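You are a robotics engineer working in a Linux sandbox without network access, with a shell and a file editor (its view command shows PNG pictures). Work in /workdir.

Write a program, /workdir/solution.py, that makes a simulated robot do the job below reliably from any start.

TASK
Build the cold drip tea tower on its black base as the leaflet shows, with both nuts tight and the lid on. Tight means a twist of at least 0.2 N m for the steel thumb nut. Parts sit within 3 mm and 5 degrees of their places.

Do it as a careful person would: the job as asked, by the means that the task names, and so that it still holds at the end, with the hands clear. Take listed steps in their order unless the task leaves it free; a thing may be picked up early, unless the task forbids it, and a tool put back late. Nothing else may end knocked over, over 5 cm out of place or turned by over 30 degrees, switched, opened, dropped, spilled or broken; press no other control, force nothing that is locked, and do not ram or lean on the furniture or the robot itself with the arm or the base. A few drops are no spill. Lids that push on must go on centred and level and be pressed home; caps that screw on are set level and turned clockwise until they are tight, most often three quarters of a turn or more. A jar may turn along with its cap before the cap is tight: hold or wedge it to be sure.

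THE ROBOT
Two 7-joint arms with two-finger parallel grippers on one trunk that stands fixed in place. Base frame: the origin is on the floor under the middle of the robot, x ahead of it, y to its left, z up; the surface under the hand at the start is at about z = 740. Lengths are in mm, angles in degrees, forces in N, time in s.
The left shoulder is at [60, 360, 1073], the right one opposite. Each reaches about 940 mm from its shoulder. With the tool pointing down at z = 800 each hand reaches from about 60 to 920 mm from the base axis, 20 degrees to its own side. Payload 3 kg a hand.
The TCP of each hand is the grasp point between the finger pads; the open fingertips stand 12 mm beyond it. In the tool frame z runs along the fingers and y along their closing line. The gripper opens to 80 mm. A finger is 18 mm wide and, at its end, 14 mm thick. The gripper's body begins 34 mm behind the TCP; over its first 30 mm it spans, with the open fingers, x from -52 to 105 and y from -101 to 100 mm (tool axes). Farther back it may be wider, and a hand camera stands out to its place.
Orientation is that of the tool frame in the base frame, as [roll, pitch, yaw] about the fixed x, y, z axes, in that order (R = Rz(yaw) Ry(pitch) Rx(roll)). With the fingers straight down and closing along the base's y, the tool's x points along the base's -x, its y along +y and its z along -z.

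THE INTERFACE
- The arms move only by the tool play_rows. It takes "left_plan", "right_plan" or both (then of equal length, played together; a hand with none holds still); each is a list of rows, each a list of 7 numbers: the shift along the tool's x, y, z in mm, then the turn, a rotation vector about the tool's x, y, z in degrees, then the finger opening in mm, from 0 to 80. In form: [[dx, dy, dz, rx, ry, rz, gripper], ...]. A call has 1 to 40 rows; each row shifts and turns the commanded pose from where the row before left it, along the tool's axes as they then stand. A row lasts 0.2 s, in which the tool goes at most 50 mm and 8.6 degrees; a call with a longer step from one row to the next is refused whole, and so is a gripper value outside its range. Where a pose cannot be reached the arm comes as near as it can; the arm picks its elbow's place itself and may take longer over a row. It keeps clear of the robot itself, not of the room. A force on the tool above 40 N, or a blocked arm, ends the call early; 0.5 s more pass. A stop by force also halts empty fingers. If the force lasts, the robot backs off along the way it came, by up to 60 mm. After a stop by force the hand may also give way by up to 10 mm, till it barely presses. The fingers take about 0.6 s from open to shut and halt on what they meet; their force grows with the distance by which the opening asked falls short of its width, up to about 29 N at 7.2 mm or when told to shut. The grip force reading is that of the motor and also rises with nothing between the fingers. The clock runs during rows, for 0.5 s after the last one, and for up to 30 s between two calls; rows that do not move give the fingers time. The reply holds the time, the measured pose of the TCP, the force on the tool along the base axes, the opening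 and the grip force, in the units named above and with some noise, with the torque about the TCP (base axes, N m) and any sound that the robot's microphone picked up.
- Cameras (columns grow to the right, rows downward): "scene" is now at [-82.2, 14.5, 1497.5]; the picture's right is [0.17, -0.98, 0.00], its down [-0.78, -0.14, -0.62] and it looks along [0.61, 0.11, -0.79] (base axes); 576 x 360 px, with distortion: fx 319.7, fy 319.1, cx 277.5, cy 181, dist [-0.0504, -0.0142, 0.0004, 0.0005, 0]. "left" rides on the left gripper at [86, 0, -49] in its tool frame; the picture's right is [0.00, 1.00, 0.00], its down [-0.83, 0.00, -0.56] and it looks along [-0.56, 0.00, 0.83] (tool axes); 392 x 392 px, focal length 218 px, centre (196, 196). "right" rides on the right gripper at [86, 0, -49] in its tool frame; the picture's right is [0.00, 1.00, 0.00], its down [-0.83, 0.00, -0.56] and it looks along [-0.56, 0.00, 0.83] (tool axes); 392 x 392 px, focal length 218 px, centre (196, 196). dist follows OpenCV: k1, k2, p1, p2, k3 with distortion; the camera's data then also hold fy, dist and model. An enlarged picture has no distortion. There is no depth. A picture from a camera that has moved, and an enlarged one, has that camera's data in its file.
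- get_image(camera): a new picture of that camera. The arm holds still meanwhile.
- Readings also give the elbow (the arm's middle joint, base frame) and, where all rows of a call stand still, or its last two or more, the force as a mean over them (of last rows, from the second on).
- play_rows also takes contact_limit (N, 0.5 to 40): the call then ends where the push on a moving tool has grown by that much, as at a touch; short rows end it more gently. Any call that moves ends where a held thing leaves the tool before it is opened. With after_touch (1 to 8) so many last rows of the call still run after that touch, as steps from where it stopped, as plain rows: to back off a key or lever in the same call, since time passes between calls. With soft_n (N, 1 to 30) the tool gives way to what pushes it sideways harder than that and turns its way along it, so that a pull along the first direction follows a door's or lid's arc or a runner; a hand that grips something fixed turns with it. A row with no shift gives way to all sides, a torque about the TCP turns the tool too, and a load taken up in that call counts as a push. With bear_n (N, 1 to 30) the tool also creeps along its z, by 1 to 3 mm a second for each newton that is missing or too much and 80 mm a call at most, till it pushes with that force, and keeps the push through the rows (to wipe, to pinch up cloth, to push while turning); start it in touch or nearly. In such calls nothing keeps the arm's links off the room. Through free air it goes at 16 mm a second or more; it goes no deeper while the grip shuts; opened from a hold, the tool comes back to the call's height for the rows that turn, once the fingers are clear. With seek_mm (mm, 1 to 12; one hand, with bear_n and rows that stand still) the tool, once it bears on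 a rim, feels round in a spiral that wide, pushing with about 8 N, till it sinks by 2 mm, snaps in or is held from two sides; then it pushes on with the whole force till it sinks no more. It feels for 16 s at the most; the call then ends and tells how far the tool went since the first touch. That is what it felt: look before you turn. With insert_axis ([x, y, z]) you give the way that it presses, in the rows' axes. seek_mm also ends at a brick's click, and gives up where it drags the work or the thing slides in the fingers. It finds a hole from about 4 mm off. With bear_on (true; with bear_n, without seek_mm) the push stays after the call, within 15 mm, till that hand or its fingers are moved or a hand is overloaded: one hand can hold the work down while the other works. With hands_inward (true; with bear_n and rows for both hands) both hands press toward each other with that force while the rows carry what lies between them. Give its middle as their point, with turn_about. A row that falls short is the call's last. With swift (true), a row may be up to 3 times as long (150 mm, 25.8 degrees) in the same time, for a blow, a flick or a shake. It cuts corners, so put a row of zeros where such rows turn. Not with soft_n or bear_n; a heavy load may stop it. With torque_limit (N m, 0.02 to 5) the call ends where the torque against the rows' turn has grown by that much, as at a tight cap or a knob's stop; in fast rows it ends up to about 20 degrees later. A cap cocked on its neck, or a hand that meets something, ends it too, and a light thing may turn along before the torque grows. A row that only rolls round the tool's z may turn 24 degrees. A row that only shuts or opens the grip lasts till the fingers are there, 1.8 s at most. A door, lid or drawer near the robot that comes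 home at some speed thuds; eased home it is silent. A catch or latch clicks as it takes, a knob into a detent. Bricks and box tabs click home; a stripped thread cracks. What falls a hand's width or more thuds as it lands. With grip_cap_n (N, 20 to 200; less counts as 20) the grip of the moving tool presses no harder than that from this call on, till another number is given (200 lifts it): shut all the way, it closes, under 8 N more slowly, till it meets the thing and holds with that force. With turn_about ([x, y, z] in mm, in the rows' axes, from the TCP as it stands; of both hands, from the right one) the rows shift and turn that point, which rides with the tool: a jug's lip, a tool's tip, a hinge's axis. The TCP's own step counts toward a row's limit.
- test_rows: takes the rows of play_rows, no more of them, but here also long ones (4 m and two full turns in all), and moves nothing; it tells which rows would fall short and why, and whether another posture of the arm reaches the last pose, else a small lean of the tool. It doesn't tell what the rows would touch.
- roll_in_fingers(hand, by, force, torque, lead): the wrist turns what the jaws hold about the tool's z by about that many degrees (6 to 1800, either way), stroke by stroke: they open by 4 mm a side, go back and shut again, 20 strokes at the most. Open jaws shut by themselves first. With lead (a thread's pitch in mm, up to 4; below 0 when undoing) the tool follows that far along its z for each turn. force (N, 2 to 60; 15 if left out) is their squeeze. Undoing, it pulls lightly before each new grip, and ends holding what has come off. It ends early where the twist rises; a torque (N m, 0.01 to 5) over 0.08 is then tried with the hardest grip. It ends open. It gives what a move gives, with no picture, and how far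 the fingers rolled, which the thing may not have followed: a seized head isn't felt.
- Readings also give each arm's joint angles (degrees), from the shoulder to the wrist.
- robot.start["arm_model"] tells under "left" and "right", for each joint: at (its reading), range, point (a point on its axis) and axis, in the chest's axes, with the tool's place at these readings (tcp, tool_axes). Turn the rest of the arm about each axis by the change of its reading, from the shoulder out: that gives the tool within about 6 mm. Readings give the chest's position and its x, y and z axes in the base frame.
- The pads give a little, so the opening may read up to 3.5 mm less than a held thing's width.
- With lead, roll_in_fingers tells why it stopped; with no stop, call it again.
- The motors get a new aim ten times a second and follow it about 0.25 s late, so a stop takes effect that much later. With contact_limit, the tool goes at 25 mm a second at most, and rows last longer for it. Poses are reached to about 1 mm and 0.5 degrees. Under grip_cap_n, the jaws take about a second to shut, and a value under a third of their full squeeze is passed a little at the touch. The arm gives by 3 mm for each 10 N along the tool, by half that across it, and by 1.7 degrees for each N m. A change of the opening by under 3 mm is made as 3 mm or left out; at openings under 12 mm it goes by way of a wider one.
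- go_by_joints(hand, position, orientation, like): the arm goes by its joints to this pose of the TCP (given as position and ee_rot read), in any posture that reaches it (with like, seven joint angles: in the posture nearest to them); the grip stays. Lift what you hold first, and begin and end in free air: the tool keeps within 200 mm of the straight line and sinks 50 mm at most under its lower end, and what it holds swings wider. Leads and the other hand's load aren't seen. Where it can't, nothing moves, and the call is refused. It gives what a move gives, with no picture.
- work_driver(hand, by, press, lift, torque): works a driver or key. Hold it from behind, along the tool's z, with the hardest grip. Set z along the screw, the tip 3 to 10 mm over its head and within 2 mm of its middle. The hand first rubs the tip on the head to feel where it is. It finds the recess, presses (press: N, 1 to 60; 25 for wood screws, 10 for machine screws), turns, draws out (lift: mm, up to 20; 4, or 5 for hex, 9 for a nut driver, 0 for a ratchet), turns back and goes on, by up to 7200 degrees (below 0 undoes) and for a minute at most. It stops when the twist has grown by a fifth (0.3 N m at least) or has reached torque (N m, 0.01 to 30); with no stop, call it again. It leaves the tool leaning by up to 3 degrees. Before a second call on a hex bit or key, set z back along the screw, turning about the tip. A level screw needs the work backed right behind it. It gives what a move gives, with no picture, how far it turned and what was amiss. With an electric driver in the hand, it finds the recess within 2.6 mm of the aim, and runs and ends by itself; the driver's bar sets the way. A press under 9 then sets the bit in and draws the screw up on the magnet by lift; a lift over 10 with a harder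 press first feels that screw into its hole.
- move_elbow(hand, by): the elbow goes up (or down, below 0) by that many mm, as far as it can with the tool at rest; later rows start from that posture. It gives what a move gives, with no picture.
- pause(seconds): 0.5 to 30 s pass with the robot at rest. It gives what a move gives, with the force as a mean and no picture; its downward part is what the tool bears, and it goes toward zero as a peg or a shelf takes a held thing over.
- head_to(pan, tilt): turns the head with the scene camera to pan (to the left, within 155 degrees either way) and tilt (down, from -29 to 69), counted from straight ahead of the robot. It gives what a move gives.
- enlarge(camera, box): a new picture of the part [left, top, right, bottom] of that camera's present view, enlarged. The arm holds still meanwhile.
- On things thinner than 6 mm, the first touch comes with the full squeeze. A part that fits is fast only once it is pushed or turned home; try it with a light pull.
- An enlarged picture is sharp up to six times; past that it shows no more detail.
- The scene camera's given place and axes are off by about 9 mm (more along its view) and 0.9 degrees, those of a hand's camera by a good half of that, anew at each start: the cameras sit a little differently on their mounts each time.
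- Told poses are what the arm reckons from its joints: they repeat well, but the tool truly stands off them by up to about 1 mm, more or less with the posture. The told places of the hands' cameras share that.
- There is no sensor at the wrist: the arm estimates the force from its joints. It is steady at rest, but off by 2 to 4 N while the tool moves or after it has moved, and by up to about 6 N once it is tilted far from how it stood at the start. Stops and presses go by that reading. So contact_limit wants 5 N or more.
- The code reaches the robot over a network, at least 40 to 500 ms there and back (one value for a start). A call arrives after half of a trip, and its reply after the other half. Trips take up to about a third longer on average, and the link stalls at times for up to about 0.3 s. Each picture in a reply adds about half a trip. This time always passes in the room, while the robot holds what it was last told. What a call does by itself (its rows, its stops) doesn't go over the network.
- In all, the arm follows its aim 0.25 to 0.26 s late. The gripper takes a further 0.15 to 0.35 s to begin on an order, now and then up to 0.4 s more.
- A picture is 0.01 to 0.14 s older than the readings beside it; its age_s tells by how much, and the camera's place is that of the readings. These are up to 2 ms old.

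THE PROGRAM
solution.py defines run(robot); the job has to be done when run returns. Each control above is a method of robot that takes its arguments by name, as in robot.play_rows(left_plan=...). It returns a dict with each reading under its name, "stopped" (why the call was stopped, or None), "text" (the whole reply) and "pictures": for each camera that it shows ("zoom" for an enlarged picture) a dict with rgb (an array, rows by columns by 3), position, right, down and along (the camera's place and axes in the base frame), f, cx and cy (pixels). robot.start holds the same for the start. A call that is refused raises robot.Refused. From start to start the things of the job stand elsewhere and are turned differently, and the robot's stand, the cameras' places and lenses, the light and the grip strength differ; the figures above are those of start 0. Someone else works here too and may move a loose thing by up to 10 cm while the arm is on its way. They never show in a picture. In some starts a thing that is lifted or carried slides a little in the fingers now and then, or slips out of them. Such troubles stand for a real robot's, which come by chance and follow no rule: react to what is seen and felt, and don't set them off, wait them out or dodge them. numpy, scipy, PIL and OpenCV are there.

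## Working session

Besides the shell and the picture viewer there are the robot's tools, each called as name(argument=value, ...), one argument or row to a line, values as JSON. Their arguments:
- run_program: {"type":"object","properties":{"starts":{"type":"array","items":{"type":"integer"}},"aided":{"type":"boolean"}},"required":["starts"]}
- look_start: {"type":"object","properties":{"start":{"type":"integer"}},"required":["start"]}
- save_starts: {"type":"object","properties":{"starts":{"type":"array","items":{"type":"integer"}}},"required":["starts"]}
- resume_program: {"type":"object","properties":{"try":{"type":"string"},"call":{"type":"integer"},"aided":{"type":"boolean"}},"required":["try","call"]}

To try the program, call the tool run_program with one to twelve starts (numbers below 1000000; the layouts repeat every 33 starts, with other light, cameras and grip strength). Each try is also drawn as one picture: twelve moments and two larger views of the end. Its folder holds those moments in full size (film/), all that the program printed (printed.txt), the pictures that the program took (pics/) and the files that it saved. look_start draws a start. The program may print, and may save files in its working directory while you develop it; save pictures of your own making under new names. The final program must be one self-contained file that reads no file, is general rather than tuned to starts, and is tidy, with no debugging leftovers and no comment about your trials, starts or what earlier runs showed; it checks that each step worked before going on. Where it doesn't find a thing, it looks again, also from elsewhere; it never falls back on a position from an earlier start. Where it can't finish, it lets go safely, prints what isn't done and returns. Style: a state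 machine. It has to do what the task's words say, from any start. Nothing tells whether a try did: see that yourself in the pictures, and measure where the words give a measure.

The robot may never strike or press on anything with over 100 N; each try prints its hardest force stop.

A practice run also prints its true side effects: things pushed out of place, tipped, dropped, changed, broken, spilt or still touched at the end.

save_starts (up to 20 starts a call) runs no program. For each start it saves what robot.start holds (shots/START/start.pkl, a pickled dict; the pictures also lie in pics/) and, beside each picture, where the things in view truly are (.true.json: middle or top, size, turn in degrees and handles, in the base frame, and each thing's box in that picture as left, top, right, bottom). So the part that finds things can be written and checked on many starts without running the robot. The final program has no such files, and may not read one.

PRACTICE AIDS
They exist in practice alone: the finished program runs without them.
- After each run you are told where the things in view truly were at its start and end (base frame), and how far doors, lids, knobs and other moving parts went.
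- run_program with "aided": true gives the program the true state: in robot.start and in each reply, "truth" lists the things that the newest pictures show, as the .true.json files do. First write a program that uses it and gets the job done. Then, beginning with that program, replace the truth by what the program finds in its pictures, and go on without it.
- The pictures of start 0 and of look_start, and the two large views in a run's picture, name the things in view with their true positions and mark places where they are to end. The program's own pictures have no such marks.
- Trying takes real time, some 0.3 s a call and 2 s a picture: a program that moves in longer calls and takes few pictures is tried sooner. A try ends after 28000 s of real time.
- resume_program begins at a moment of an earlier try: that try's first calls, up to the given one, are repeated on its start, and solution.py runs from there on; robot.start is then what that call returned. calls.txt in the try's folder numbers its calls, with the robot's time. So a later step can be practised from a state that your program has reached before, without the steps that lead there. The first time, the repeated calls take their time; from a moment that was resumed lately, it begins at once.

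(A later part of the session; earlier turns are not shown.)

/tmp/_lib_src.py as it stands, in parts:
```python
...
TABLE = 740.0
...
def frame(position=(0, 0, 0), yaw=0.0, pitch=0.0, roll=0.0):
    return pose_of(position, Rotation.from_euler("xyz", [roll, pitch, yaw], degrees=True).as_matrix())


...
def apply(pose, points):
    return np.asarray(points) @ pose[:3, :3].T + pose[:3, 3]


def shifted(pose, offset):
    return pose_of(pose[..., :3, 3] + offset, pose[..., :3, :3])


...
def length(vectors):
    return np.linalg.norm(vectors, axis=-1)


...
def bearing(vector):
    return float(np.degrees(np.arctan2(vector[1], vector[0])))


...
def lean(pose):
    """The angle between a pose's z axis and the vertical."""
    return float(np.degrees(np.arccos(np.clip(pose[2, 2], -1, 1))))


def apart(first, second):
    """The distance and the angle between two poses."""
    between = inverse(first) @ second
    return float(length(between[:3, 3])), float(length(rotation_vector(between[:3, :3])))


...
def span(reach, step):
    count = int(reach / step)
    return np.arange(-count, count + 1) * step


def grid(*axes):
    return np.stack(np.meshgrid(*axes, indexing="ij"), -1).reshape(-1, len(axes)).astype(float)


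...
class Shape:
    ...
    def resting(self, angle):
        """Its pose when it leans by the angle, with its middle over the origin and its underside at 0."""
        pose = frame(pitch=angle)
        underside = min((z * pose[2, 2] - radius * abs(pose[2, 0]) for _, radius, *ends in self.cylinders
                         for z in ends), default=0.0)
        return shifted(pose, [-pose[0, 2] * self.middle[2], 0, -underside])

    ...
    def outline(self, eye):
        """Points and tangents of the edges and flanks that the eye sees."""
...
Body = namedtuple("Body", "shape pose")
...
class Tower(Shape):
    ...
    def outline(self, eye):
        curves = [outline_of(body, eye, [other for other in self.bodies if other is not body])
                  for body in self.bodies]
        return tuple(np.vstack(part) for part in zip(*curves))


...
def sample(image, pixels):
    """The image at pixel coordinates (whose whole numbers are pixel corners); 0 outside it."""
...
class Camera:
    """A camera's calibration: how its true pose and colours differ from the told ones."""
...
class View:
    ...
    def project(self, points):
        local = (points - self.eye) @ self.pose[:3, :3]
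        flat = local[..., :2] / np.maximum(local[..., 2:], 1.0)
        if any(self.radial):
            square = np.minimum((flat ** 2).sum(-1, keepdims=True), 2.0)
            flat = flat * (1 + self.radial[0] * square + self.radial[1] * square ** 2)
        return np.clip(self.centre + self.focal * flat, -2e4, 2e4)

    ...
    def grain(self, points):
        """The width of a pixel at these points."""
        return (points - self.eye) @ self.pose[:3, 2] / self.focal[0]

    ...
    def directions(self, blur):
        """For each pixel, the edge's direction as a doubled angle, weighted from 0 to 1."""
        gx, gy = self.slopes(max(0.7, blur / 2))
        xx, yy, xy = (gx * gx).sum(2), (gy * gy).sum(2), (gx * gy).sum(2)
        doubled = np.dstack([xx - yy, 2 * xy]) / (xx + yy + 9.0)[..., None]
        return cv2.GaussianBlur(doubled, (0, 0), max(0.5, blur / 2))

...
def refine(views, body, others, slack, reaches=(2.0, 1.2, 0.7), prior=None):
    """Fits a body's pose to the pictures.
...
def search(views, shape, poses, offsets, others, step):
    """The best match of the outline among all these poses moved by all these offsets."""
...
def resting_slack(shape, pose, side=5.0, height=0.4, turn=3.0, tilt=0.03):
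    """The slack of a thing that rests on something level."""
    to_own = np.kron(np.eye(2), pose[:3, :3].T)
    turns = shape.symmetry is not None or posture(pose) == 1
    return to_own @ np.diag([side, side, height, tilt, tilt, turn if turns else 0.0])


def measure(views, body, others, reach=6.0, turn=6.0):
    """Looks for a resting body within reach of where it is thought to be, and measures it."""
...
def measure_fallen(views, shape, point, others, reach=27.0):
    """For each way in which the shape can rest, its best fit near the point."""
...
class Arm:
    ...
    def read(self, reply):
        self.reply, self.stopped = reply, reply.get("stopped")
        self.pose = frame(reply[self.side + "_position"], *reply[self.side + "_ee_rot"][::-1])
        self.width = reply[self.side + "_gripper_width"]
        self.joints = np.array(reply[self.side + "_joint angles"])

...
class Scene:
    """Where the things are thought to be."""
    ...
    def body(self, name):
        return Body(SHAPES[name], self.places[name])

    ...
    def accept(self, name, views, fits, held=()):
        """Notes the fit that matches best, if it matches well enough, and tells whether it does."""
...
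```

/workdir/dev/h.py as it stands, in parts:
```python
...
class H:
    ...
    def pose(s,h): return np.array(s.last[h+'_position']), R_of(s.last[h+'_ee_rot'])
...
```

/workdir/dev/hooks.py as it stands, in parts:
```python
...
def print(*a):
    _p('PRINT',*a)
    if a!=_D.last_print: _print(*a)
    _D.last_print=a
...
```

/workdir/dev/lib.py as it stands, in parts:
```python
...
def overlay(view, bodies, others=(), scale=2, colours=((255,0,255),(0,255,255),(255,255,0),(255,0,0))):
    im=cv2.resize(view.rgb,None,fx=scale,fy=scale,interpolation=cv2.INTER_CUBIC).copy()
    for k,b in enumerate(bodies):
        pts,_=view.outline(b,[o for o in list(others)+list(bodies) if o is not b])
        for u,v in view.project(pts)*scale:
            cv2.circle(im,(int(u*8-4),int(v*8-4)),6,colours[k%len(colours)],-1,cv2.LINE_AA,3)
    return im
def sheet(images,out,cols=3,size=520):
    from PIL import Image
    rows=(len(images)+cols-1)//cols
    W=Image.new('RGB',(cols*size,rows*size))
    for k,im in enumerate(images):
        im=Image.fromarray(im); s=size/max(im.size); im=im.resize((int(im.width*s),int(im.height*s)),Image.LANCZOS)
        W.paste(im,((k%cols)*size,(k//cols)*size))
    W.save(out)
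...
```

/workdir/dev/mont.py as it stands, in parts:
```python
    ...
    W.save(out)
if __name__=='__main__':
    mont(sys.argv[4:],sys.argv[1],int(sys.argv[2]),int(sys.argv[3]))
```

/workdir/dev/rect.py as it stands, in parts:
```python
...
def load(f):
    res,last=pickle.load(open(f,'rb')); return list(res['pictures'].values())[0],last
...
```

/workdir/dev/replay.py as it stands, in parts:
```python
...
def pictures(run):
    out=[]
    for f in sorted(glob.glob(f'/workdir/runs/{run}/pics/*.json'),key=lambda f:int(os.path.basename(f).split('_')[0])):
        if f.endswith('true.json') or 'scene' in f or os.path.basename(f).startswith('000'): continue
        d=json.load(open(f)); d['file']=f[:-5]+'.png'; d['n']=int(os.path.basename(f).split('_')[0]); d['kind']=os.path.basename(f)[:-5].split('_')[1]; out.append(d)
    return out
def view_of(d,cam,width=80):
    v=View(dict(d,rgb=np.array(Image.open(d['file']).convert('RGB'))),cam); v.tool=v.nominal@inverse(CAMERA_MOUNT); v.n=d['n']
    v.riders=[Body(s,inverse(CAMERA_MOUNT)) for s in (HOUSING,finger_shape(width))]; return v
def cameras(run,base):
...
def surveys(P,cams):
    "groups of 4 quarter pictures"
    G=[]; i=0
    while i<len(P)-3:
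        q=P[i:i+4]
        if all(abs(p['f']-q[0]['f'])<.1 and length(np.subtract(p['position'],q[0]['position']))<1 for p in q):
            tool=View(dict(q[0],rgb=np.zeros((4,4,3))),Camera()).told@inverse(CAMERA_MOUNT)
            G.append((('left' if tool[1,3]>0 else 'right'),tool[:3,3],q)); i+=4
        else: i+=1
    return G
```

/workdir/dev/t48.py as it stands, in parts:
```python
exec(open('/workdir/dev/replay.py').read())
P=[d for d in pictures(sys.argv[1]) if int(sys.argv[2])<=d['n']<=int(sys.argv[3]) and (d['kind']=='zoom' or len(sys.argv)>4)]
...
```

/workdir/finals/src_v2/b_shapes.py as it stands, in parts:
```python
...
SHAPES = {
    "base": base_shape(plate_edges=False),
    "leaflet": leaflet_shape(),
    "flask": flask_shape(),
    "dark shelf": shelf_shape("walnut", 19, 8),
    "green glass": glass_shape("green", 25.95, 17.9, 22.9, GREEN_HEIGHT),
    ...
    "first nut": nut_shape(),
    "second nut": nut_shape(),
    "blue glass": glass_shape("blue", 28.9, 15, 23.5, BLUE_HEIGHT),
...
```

View /workdir/v/a.png

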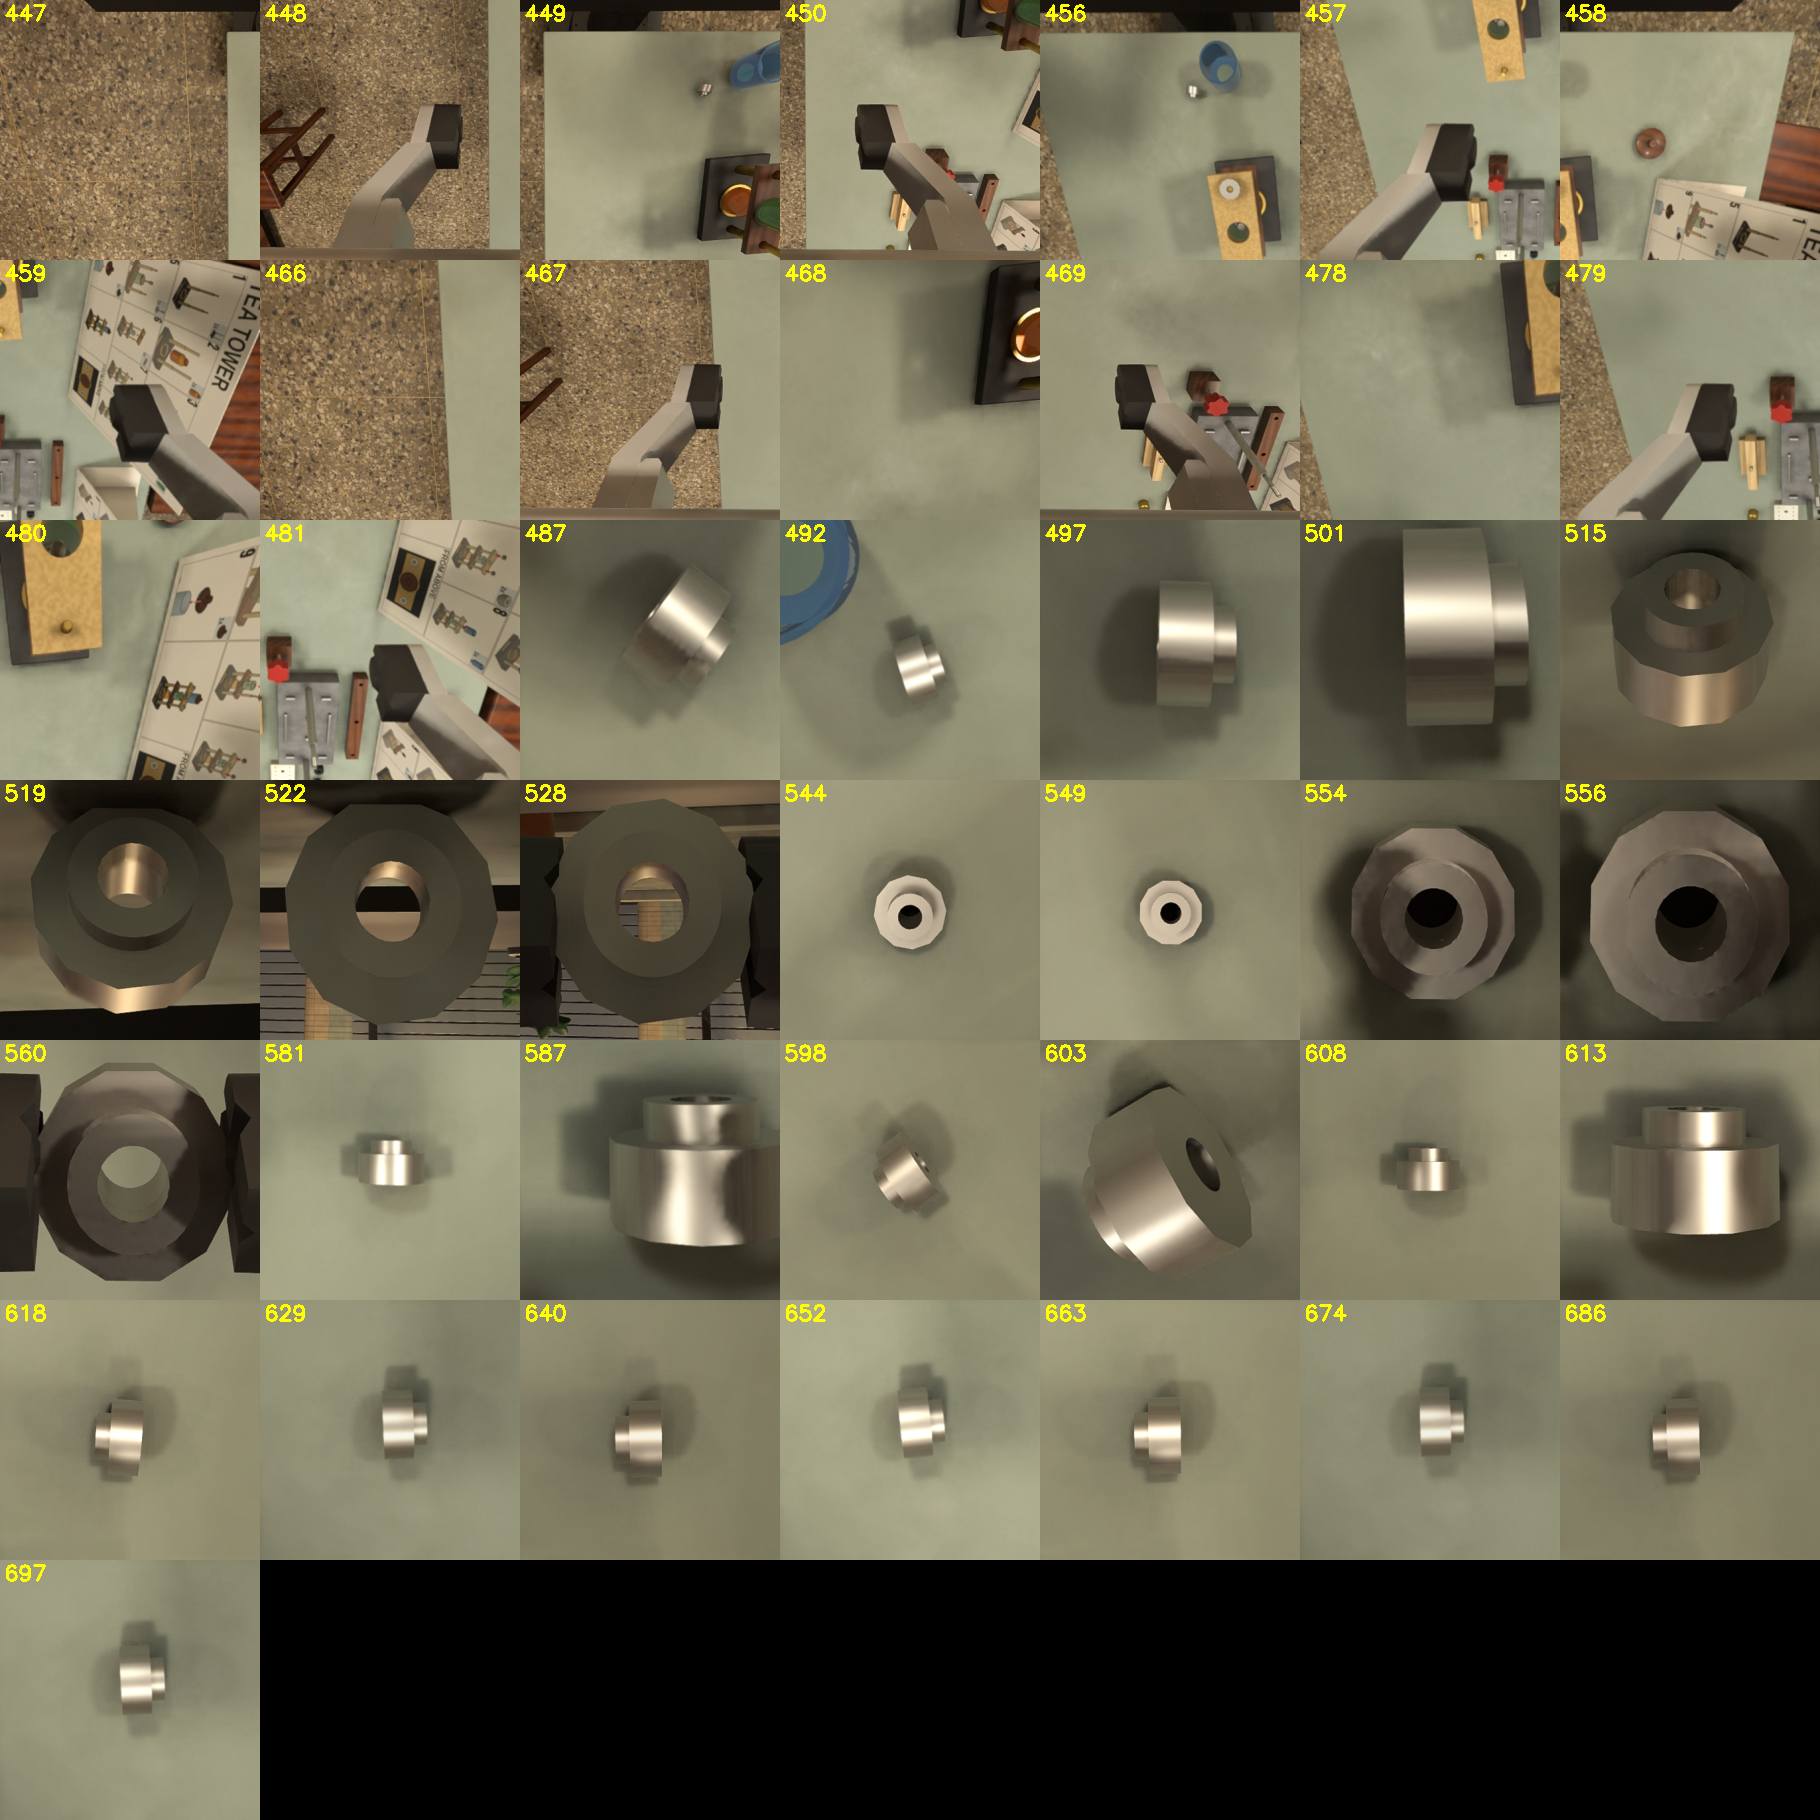

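```bash
cd /workdir; export OMP_NUM_THREADS=1; sed -n 1,150p src/b_shapes.py; cat > dev/t49.py <<'E'
exec(open('/workdir/dev/replay.py').read())
run='034_start107'; base=frame((522,168,740),-175)
if os.path.exists('/workdir/dev/cams107.pkl'):
    P=pictures(run); cams={k:Camera() for k in('left','right')}
    for s,m in pickle.load(open('/workdir/dev/cams107.pkl','rb')).items(): cams[s].mount=m
else:
    P,cams=cameras(run,base); pickle.dump({k:c.mount for k,c in cams.items()},open('/workdir/dev/cams107.pkl','wb'))
def side_of(i):
    for d in P[i:]+P[i::-1]:
        if d['kind']!='zoom' and length(np.subtract(d['position'],P[i]['position']))<400: return d['kind']
sh=SHAPES['second nut']; ims=[]
for i,d in enumerate(P):
    if d['n'] in (487,492,497,501,515,519,581,587,598,603,608,613,618,629,640,652):
        side=side_of(i) if d['n'] not in (501,519,587,603,613) else side
        v=view_of(d,cams[side],48); pt=np.r_[(313,70) if d['n']<530 else (457,-1),TABLE]
        fits=measure_fallen([v],sh,pt,[],12.0); sc=Scene(); ok=sc.accept('second nut',[v],fits)
        print(d['n'],side,[(round(lean(f.pose)),round(bearing(f.pose[:3,2])),round(float(f.quality),2)) for f in fits],'->',ok and (round(lean(sc.places['second nut'])),round(bearing(sc.places['second nut'][:3,2]))))
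        if ok: ims.append(overlay(v,[sc.body('second nut')]))
sheet(ims,'/workdir/v/a.png',6,320)
E
python3 dev/t49.py
```

```text
# ---------------------------------------------------------------------------------------------
# Shapes: what the things look like and how much room they take
# ---------------------------------------------------------------------------------------------

def circle(x, radius, z, spacing):
    """Points and tangents of a level circle around (x, 0, z)."""
    count = max(12, int(2 * np.pi * radius / spacing))
    angle = (np.arange(count) + 0.5) * 2 * np.pi / count
    radial = np.stack([np.cos(angle), np.sin(angle), 0 * angle], 1)
    return radial * radius + [x, 0, z], np.cross(UP, radial)


def segment(start, end, spacing):
    start, end = np.array(start, float), np.array(end, float)
    count = max(2, int(length(end - start) / spacing))
    share = (np.arange(count)[:, None] + 0.5) / count
    return start + share * (end - start), np.tile(unit(end - start), (count, 1))


def disc(outer, z, inner=0.0, x=0.0):
    points = grid(span(outer, 1.5), span(outer, 1.5), [z])
    radius = length(points[:, :2])
    return points[(radius >= inner) & (radius <= outer)] + [x, 0, 0]


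def oblong(half_x, half_y, z, rim=None, hole=0.0):
    points = grid(span(half_x, 2.0), span(half_y, 2.0), [z])
    keep = length(points[:, :2]) >= hole
    if rim:
        keep &= (abs(points[:, 0]) > half_x - rim) | (abs(points[:, 1]) > half_y - rim)
    return points[keep]


class Shape:
    """Upright cylinders and boxes, the edges that they show, and patches of colour."""

    def __init__(self, symmetry=None, spacing=2.0, colour=None, leans=(0,), steady=0):
        self.symmetry = symmetry    # the turn about z that leaves it alike; None if it is round
        self.spacing = spacing      # of the points along its edges
        self.colour = colour        # what gives it away however it lies
        self.leans = leans          # those in which it can rest on the table
        self.steady = steady        # tipped by this much, it falls back safely
        self.edges, self.walls, self.cylinders, self.boxes, self.patches = [], [], [], [], []

    def rim(self, radius, z, x=0.0):
        self.edges.append(circle(x, radius, z, self.spacing))
        return self

    def polygon(self, corners):
        for start, end in zip(corners, np.roll(corners, 1, axis=0)):
            self.edges.append(segment(start, end, self.spacing))
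        return self

    def turned(self, profile, x=0.0, rounded=0.0):
        """Adds a body of revolution, as (radius, z) from the foot up; a rounded foot shows higher."""
        for radius, z in profile:
            self.rim(radius, max(z, rounded), x)
        for (r0, z0), (r1, z1) in zip(profile, profile[1:]):
            if z1 > z0:
                self.walls.append((x, r0, z0, r1, z1))
                steps = int(abs(r1 - r0) / 2.5) + 1
                radii, levels = np.linspace(r0, r1, steps + 1), np.linspace(z0, z1, steps + 1)
                self.cylinders += [(x, min(radii[i:i + 2]), levels[i], levels[i + 1]) for i in range(steps)]
        return self

    def cylinder(self, radius, low, high):
        self.cylinders.append((0.0, radius, low, high))
        return self

    def prism(self, radius, sides, low, high):
        angle = (np.arange(sides) + 0.5) * 2 * np.pi / sides
        for z in (low, high):
            self.polygon(np.stack([radius * np.cos(angle), radius * np.sin(angle), 0 * angle + z], 1))
        flats = radius * np.cos(np.pi / sides)
        self.walls.append((0.0, (radius + flats) / 2, low, (radius + flats) / 2, high))
        return self.cylinder(flats, low, high)

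    def box(self, low, high, edges=False):
        self.boxes.append((np.minimum(low, high).astype(float), np.maximum(low, high).astype(float)))
        if edges:
            for z in (low[2], high[2]):
                self.polygon([(low[0], low[1], z), (high[0], low[1], z), (high[0], high[1], z),
                              (low[0], high[1], z)])
        return self

    def patch(self, colour, points, weight):
        """Says that these points have a colour or, with a weight below 0, that they lack it."""
        self.patches.append((colour, points, weight))
        return self

    def resting(self, angle):
        """Its pose when it leans by the angle, with its middle over the origin and its underside at 0."""
        pose = frame(pitch=angle)
        underside = min((z * pose[2, 2] - radius * abs(pose[2, 0]) for _, radius, *ends in self.cylinders
                         for z in ends), default=0.0)
        return shifted(pose, [-pose[0, 2] * self.middle[2], 0, -underside])

    def aligned(self, pose, other):
        """The pose that looks like the given one and whose y axis is nearest to another's."""
        angle = bearing(pose[:3, :3].T @ other[:3, 1]) - 90
        return pose @ frame(yaw=angle - wrapped(angle, self.symmetry) if self.symmetry else angle)

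    def hides(self, eye, points, margin=-0.1):
        """Which of the points lie behind the shape as seen from the eye."""
        ray = eye - points
        ray[abs(ray) < 1e-6] = 1e-6
        hidden = np.zeros(len(points), bool)
        for low, high in self.boxes:
            a, b = (low - margin - points) / ray, (high + margin - points) / ray
            hidden |= np.maximum(np.minimum(a, b).max(1), 0) < np.minimum(np.maximum(a, b).min(1), 1)
        for x, radius, low, high in self.cylinders:
            a, b = (low - margin - points[:, 2]) / ray[:, 2], (high + margin - points[:, 2]) / ray[:, 2]
            first, last = np.maximum(np.minimum(a, b), 0), np.minimum(np.maximum(a, b), 1)
            offset = points[:, :2] - [x, 0]
            nearest = np.clip(-(offset * ray[:, :2]).sum(1) / (ray[:, :2] ** 2).sum(1), first, last)
            hidden |= (first < last) & (length(offset + nearest[:, None] * ray[:, :2]) < radius + margin)
        return hidden

    def outline(self, eye):
        """Points and tangents of the edges and flanks that the eye sees."""
        curves = list(self.edges)
        for x, r0, z0, r1, z1 in self.walls:
            offset = eye[:2] - [x, 0]
            cosine = (r0 + (r1 - r0) * (eye[2] - z0) / (z1 - z0)) / max(length(offset), 1e-6)
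            if abs(cosine) < 1 and z1 - z0 > 3:
                for angle in np.radians(bearing(offset)) + np.array([1, -1]) * np.arccos(cosine):
                    c, s = np.cos(angle), np.sin(angle)
                    curves.append(segment((x + r0 * c, r0 * s, z0), (x + r1 * c, r1 * s, z1), self.spacing))
        points, tangents = (np.vstack(part) for part in zip(*curves))
        seen = ~self.hides(eye, points)
        return points[seen], tangents[seen]

    def distance(self, points):
        """How far the points are from the shape; below 0 inside it."""
        best = np.full(points.shape[:-1], np.inf)
        for low, high in self.boxes:
            gap = np.maximum(low - points, points - high)
            best = np.minimum(best, length(np.maximum(gap, 0)) + np.minimum(gap.max(-1), 0))
        for x, radius, low, high in self.cylinders:
            side = np.hypot(points[..., 0] - x, points[..., 1]) - radius
            end = np.maximum(low - points[..., 2], points[..., 2] - high)
            best = np.minimum(best, np.hypot(np.maximum(side, 0), np.maximum(end, 0))
                              + np.minimum(np.maximum(side, end), 0))
        return best

    def hulls(self):
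        """The corner points of each solid."""
        return ([grid(*zip(low, high)) for low, high in self.boxes]
                + [np.vstack([circle(x, radius, z, 12.0)[0] for z in (low, high)])
left 6 0.46 [522.63 167.32 740.  ] [-4.24  0.28  9.14]
right 6 0.32 [521.9  168.79 740.  ] [-2.9   1.68 -4.15]
487 left [(0, 84, 0.36), (47, 64, 0.35), (47, -142, 0.32), (90, 64, 0.25), (90, -99, 0.28), (180, 97, 0.29)] -> (47, 64)
492 left [(0, 80, 0.2), (47, 82, 0.37), (47, -100, 0.32), (90, 82, 0.32), (90, -104, 0.3), (180, -75, 0.27)] -> (47, 82)
497 left [(0, 9, 0.33), (47, 17, 0.3), (47, -94, 0.34), (90, 171, 0.86), (90, -97, 0.29), (180, -153, 0.25)] -> (90, 171)
501 left [(0, 111, 0.41), (47, 50, 0.3), (47, -79, 0.36), (90, 84, 0.4), (90, -99, 0.48), (180, 16, 0.26)] -> (90, 84)
515 right [(0, 149, 0.47), (47, 16, 0.49), (47, -15, 0.49), (90, -8, 0.73), (90, -8, 0.73), (180, -85, 0.39)] -> (90, -8)
519 right [(0, 110, 0.4), (47, -2, 0.47), (47, -2, 0.47), (90, -8, 0.8), (90, 171, 0.9), (180, -152, 0.27)] -> (90, 171)
581 left [(0, -95, 0.32), (47, 86, 0.29), (47, -106, 0.34), (90, 85, 0.48), (90, -107, 0.25), (180, 73, 0.16)] -> (90, 85)
587 left [(0, -126, 0.52), (47, 79, 0.39), (47, -94, 0.42), (90, 28, 0.39), (90, -64, 0.32), (180, -97, 0.4)] -> (0, -126)
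598 right [(0, -133, 0.38), (47, 88, 0.22), (47, -82, 0.32), (90, 76, 0.29), (90, -94, 0.25), (180, -49, 0.32)] -> (0, -133)
603 right [(0, -154, 0.4), (47, 172, 0.3), (47, -104, 0.38), (90, 87, 0.24), (90, 179, 0.79), (180, 93, 0.36)] -> (90, 179)
608 right [(0, -64, 0.33), (47, 70, 0.32), (47, -103, 0.28), (90, 107, 0.19), (90, -90, 0.28), (180, -159, 0.25)] -> (47, 70)
613 right [(0, -103, 0.43), (47, 87, 0.44), (47, -84, 0.49), (90, 1, 0.46), (90, -98, 0.41), (180, 40, 0.38)] -> (47, -84)
618 right [(0, 3, 0.35), (47, 87, 0.39), (47, -113, 0.33), (90, 88, 0.34), (90, -93, 0.34), (180, 85, 0.31)] -> (47, 87)
629 left [(0, 43, 0.22), (47, 91, 0.37), (47, -89, 0.28), (90, 88, 0.33), (90, -100, 0.27), (180, 40, 0.25)] -> (90, 88)
640 right [(0, -145, 0.38), (47, 88, 0.39), (47, -109, 0.36), (90, 81, 0.32), (90, -92, 0.27), (180, -13, 0.33)] -> (47, 88)
652 left [(0, 180, 0.32), (47, 91, 0.41), (47, -86, 0.29), (90, 88, 0.39), (90, -102, 0.27), (180, 32, 0.34)] -> (90, 88)
```

View /workdir/v/a.png

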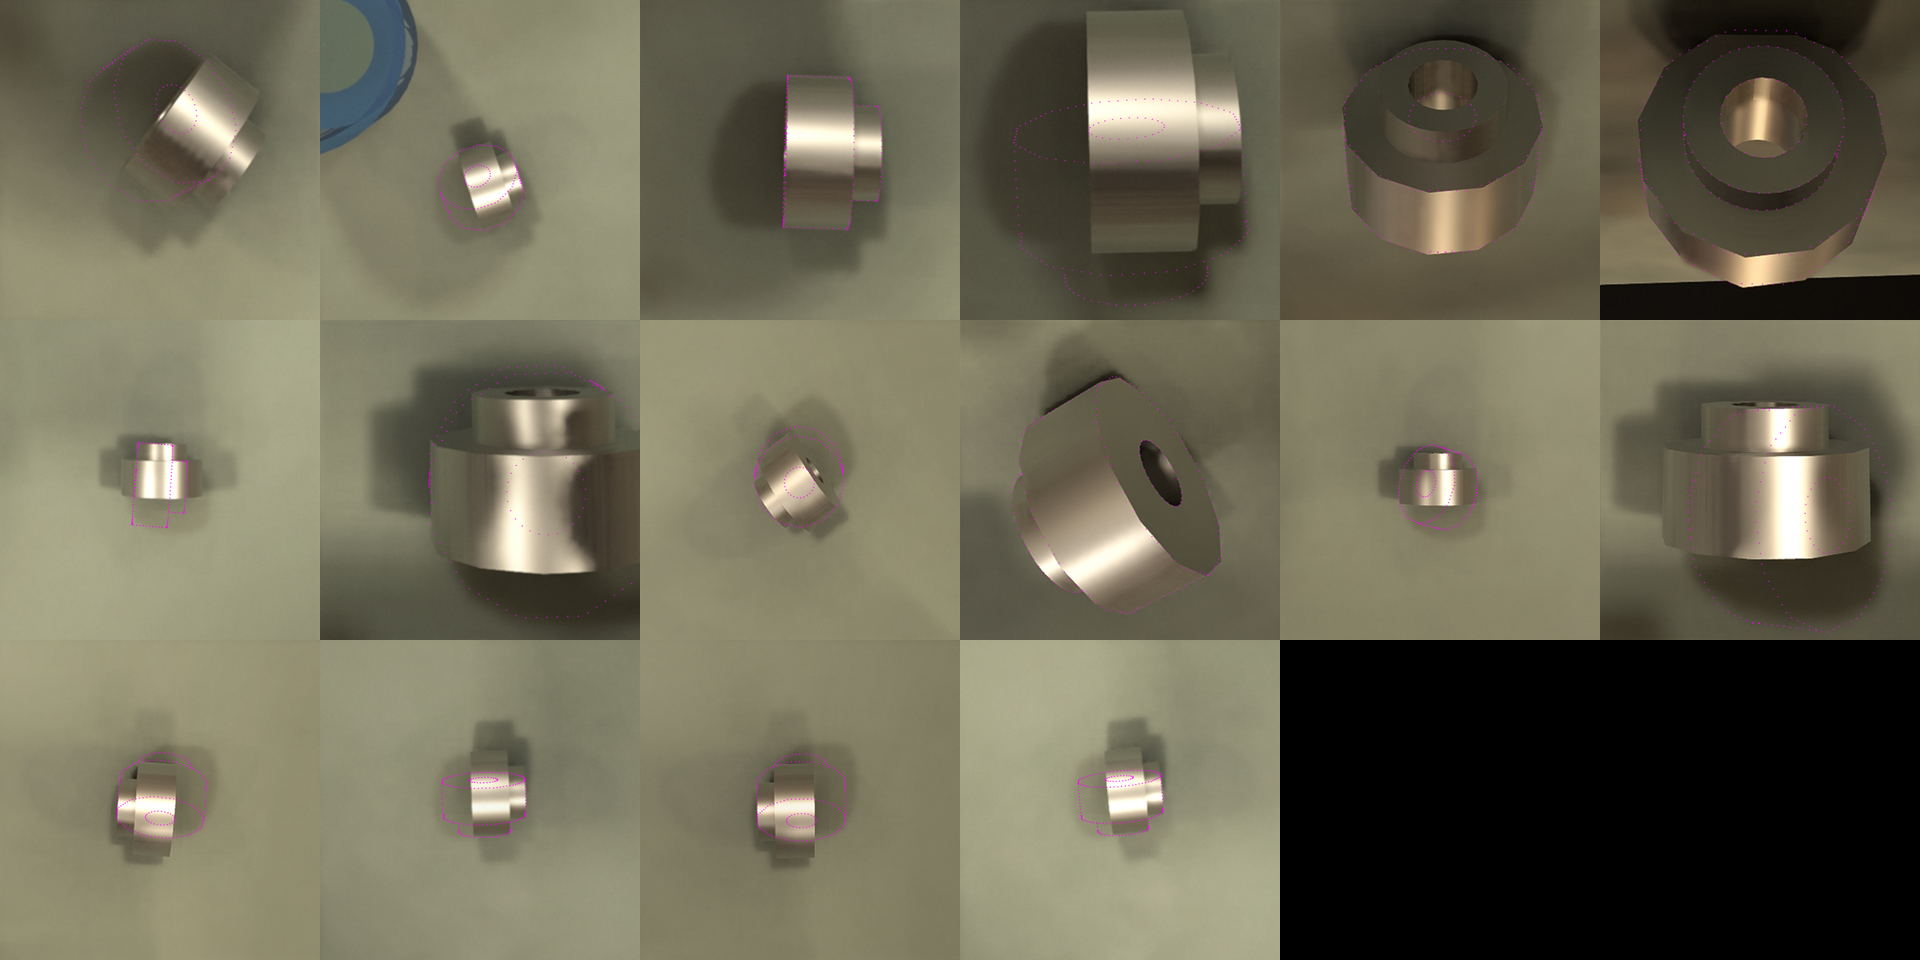

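```bash
cd /workdir; export OMP_NUM_THREADS=1; cat > dev/set107.py <<'E'
exec(open('/workdir/dev/replay.py').read())
def set107():
    P=pictures('034_start107'); cams={k:Camera() for k in('left','right')}; sh=SHAPES['second nut']; out=[]
    for s,m in pickle.load(open('/workdir/dev/cams107.pkl','rb')).items(): cams[s].mount=m
    A=frame((313,70,TABLE),171)@sh.resting(90); B=frame((457.5,-1,TABLE),179)@sh.resting(90)
    L={487:'l',492:'l',497:'l',501:'l',515:'r',519:'r',581:'l',587:'l',598:'r',603:'r',608:'r',613:'r',618:'r',629:'l',640:'r',652:'l',663:'r',674:'l'}
    for d in P:
        if d['n'] in L: out.append((d['n'],view_of(d,cams['left' if L[d['n']]=='l' else 'right'],48),A if d['n']<530 else B))
    return out
E
cat > dev/t50.py <<'E'
exec(open('/workdir/dev/set107.py').read())
sh=SHAPES['second nut']
def mf(views,shape,point,others,reach,step,sector):
    fits=[]; offsets=grid(span(reach,step),span(reach,step),[0])
    for angle in shape.leans:
        lies=0<angle<180
        yaws=np.arange(0,sector,7.5) if lies else [0.0]
        for flip in range(0,360,sector) if lies else (0,):
            poses=[frame(point,flip+yaw)@shape.resting(angle) for yaw in yaws]
            rough=search(views,shape,poses,offsets,others,step).pose
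            fits.append(measure(views,Body(shape,rough),others,4.0))
    return fits
S=set107(); ims=[]
for n,v,T in S:
    f=measure([v],Body(sh,T),[]); g=refine([v],Body(sh,T),[],resting_slack(sh,T),(1.6,1.1,.7)); print(n,f'{f.quality:.2f} {apart(f.pose,T)[0]:.1f} | {g.quality:.2f} {apart(g.pose,T)[0]:.1f}',end=' || '); ims.append(overlay(v,[Body(sh,f.pose)]))
sheet(ims,'/workdir/v/a.png',6,320); print()
for step,sector in ((3,180),(3,90),(3,45),(1.5,180),(1.5,90),(1.5,45),(1,180),(1,90)):
    t=time.time(); res=[]
    for n,v,T in S:
        fits=mf([v],sh,np.r_[apply(T,sh.middle)[:2]+(3,-2),TABLE],[],12,step,sector); sc=Scene(); ok=sc.accept('second nut',[v],fits)
        res.append('-' if not ok else 'Y' if sc.places['second nut'][:3,2]@T[:3,2]>0.97 else 'n')
    print(step,sector,''.join(res),f'{(time.time()-t)/len(S):.1f}s',flush=True)
E
python3 dev/t50.py
```

```text
487 0.49 2.8 | 0.61 1.1 || 492 0.71 0.9 | 0.70 0.9 || 497 0.86 1.4 | 0.86 1.4 || 501 0.85 1.5 | 0.85 1.5 || 515 0.87 1.2 | 0.86 1.2 || 519 0.90 0.8 | 0.90 0.8 || 581 0.66 1.1 | 0.68 1.1 || 587 0.73 1.1 | 0.68 0.9 || 598 0.41 5.3 | 0.69 1.6 || 603 0.79 0.9 | 0.79 0.9 || 608 0.54 6.4 | 0.41 0.3 || 613 0.42 7.1 | 0.70 1.4 || 618 0.61 4.6 | 0.73 1.6 || 629 0.76 1.1 | 0.77 1.1 || 640 0.69 1.4 | 0.70 1.4 || 652 0.76 1.1 | 0.76 1.1 || 663 0.77 1.5 | 0.78 1.5 || 674 0.79 1.0 | 0.79 1.0 || 
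3 180 nnYnnYnnnYnnnnnnnn 0.5s
3 90 nnYnYYnnnYnnnnnnnn 0.7s
3 45 nnYYYYnnnYnnnYYnYY 1.2s
1.5 180 nnYYnYnYnYnnnYnYnY 0.6s
1.5 90 nnYYYYnYnYnnYYnYnY 0.8s
1.5 45 YYYYYYYYnYYnYnYnYn 1.3s
1 180 YnYYYYYYnYnnnYnYYY 0.9s
1 90 YnYYYYYYnYnnnYnYYY 1.0s
```

View /workdir/v/a.png

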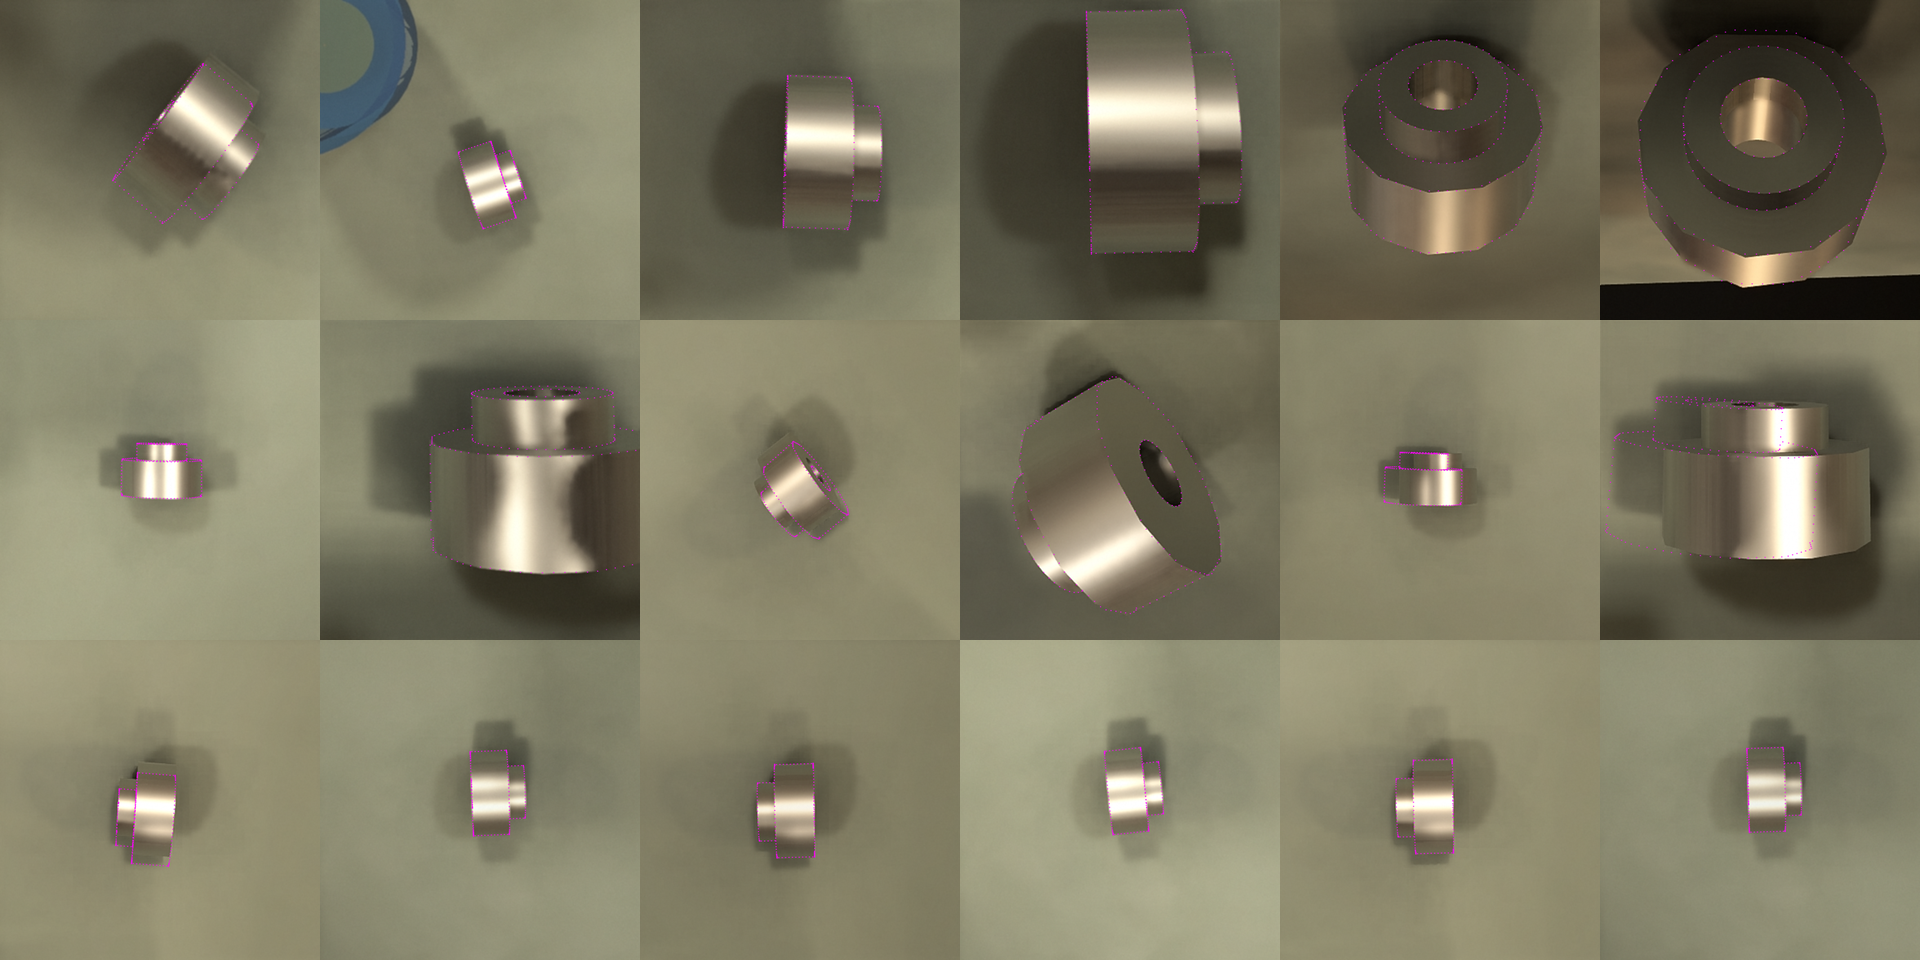

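```bash
cd /workdir; export OMP_NUM_THREADS=1; grep -n "dump\|pickle" dev/hooks.py | head -20; cat > dev/t51.py <<'E'
exec(open('/workdir/dev/set107.py').read())
sh=SHAPES['second nut']
def ranked(views, shape, poses, offsets, others, step, count, W, CL):
    fields=[view.directions(min(12.0, 0.7*step/max(view.grain(poses[0][:3,3]),0.01))) for view in views]
    scores=np.zeros((len(poses),len(offsets)))
    for row,pose in zip(scores,poses):
        n=0
        for view,field in zip(views,fields):
            points,normals=view.outline(Body(shape,pose),others); stride=len(points)//160+1
            points,normals=points[::stride],normals[::stride]; nx,ny=normals.T
            if len(points):
                w=0.55*(normals@np.linalg.inv(normals.T@normals/len(points)+0.05*np.eye(2))*normals).sum(1) if W else np.ones(len(points))
                seen=sample(field,view.project(points+offsets[:,None]))
                a=seen[...,0]*(nx*nx-ny*ny)+seen[...,1]*(2*nx*ny)
                row+=(np.maximum(a,0) if CL else a)@w; n+=len(points)
        row/=max(n,20)
    out=[]; ang=np.array([[apart(a,b)[1] for b in poses] for a in poses])
    for _ in range(count):
        i,j=np.unravel_index(scores.argmax(),scores.shape); out.append(shifted(poses[i],offsets[j]))
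        scores[np.ix_(ang[i]<20,length(offsets-offsets[j])<3.1)]=-9
    return out
def mf(views,shape,point,others,reach,step,K,W,CL):
    fits=[]; offsets=grid(span(reach,step),span(reach,step),[0])
    for angle in shape.leans:
        lies=0<angle<180
        poses=[frame(point,yaw)@shape.resting(angle) for yaw in (np.arange(0,360,7.5) if lies else [0.0])]
        for rough in ranked(views,shape,poses,offsets,others,step,K if lies else 1,W,CL):
            fits.append(refine(views,Body(shape,rough),others,resting_slack(shape,rough),(1.6,1.1,.7)) if lies else measure(views,Body(shape,rough),others,4.0))
    return fits
if __name__=='__main__':
  S=set107()
  for step,K,W,CL in eval(sys.argv[1]):
    t=time.time(); res=[]; qs=[]
    for n,v,T in S:
        fits=mf([v],sh,np.r_[apply(T,sh.middle)[:2]+(3.3,-2.4),TABLE],[],12,step,K,W,CL); sc=Scene(); ok=sc.accept('second nut',[v],fits); p=sc.places.get('second nut')
        res.append('-' if not ok else 'n' if p[:3,2]@T[:3,2]<0.97 else 'Y' if length((p-T)[:3,3])<2.5 else 'o')
    print(step,K,W,CL,''.join(res),res.count('Y'),f'{(time.time()-t)/len(S):.1f}s',flush=True)
E
(python3 dev/t51.py "[(s,K,W,0) for s in (1.5,1.) for K in (2,8) for W in (0,1)]" > /tmp/a1.txt &); python3 dev/t51.py "[(s,K,W,1) for s in (1.5,1.) for K in (2,8) for W in (0,1)]"; sleep 8; cat /tmp/a1.txt
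```

```text
4:import pickle as _pickle, time as _time, traceback as _tb, os as _os
46:def _dump(kind,**kw):
50:    _pickle.dump(kw,open(f'd{_D.n:03d}_{kind}.pkl','wb'))
69:    _overlay(view,[Body(load.shape,view.tool@r.pose)],[],'held_'+n); _dump('held',views=[view],name=n,prior=load.pose,fit=tuple(r))
82:        if len(views)==1: _dump('measure',views=views,name=name,prior=old,fit=tuple(best),before=before,held=[(_name(o.shape),o.pose) for o in held])
92:    _D.n+=1; _dump('survey',views=views)
146:    _pickle.dump(d,open(f's{_D.calls:04d}_{state}.pkl','wb'))
161:        d=_pickle.loads(RESUME); st=dict(d['start']); st.update({k:v for k,v in robot.start.items() if k!='arm_model'})
1.5 2 0 1 noonYYnnnYnnnoYnYo 5 0.7s
1.5 2 1 1 ooooYYnnnYonnoonoo 3 0.8s
1.5 8 0 1 noYoYYonnYonoYYYYY 9 0.9s
1.5 8 1 1 ooYYYYonnYonoYoYoY 8 0.9s
1.0 2 0 1 noYYYYnnnYnnooYYYY 9 1.1s
1.0 2 1 1 ooYYYYonnYonoooYoo 6 1.0s
1.0 8 0 1 noYYYYoYYYYnoYYYYY 13 1.2s
1.0 8 1 1 ooYYYYoYYYYnoYYYoY 12 1.2s
1.5 2 0 0 noonYYnnnYnnnoYnYn 5 0.7s
1.5 2 1 0 ooooYYnnnYonooonoo 3 0.8s
1.5 8 0 0 noooYYonnYYnoYYnYY 8 0.9s
1.5 8 1 0 ooYYYYonnYonoYoYoY 8 0.9s
1.0 2 0 0 noYYYYnYYYnnoYYYYY 12 1.0s
1.0 2 1 0 ooYYYYnYYYonoYoYYY 11 1.0s
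1.0 8 0 0 ooYYYYYYYYYYoYYYYY 15 1.2s
1.0 8 1 0 ooYYYYoYYYYYoYYYYY 14 1.2s
```

```bash
cd /workdir; export OMP_NUM_THREADS=1; cat >> dev/set107.py <<'E'
_raw107=set107
def set107():
    S=_raw107(); sh=SHAPES['second nut']; out=[]
    for G in ([s for s in S if s[0]<530],[s for s in S if s[0]>530]):
        T=G[0][2]; T=refine([s[1] for s in G],Body(sh,T),[],resting_slack(sh,T),(1.6,1.1,.7)).pose
        out+=[(n,v,T) for n,v,_ in G]
    return out
E
cat > dev/t52.py <<'E'
src=open('/workdir/dev/t51.py').read().split("if __name__")[0]; exec(src)
S=set107()
for step,K,W,CL,M in eval(sys.argv[1]):
    t=time.time(); res=[]; errs=[]
    for i,(n,v,T) in enumerate(S):
        V=[s[1] for s in S[max(0,i-M+1):i+1] if s[2] is T]; pt=np.r_[apply(T,sh.middle)[:2]+(3.3,-2.4),TABLE]
        fits=mf(V,sh,pt,[],12,step,K,W,CL) if step else measure_fallen(V,sh,pt,[],12.); sc=Scene(); ok=sc.accept('second nut',V,fits); p=sc.places.get('second nut')
        res.append('-' if not ok else 'n' if p[:3,2]@T[:3,2]<0.97 else 'Y' if length((p-T)[:3,3])<2.5 else 'o')
    print(step,K,W,CL,M,''.join(res),res.count('Y'),f'{(time.time()-t)/len(S):.1f}s',flush=True)
E
(python3 dev/t52.py "[(s,K,0,0,M) for M in (1,3) for s,K in ((0,0),(1.5,8),(1,8),(1,16),(.75,8))]" > /tmp/a1.txt &); python3 dev/t52.py "[(s,K,1,0,M) for M in (1,3) for s,K in ((1.5,8),(1,8),(1,16),(.75,8))]"; sleep 25; cat /tmp/a1.txt
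```

```text
1.5 8 1 0 1 ooYYYYnYnYonoYoYnY 9 0.9s
1 8 1 0 1 ooYYYYYYnYoYoYoYYY 12 1.1s
1 16 1 0 1 ooYYYYYYYYYYYYoYYY 15 1.4s
0.75 8 1 0 1 oYYYYYYYYYYYoYYYYY 16 1.5s
1.5 8 1 0 3 ooYYYYnnYYYYoYoYoY 11 1.8s
1 8 1 0 3 oooYYYYYYYYYYYYYoY 14 2.2s
1 16 1 0 3 ooYYYYYYYYYYYYYYYY 16 2.4s
0.75 8 1 0 3 ooYYYYYYYYYYYYYYYY 16 3.1s
0 0 0 0 1 nnonYYnYnYnnnonnno 4 0.6s
1.5 8 0 0 1 noYYYYYYnYoYnYnonY 10 0.8s
1 8 0 0 1 ooYYYYYYnYoYoYnYYY 12 1.2s
1 16 0 0 1 ooYYYYYYYYoYYYoYYY 14 1.3s
0.75 8 0 0 1 oYnnYYYYnYYYoYYYYY 13 1.7s
0 0 0 0 3 nn-nYYnnnY-nnnnnnn 3 1.3s
1.5 8 0 0 3 nooYYYYYYYYYYYYYnY 14 1.6s
1 8 0 0 3 ooooYYYYYYYYYYYYYY 14 2.0s
1 16 0 0 3 ooYoYYYYYYYYYYYYYY 15 2.3s
```

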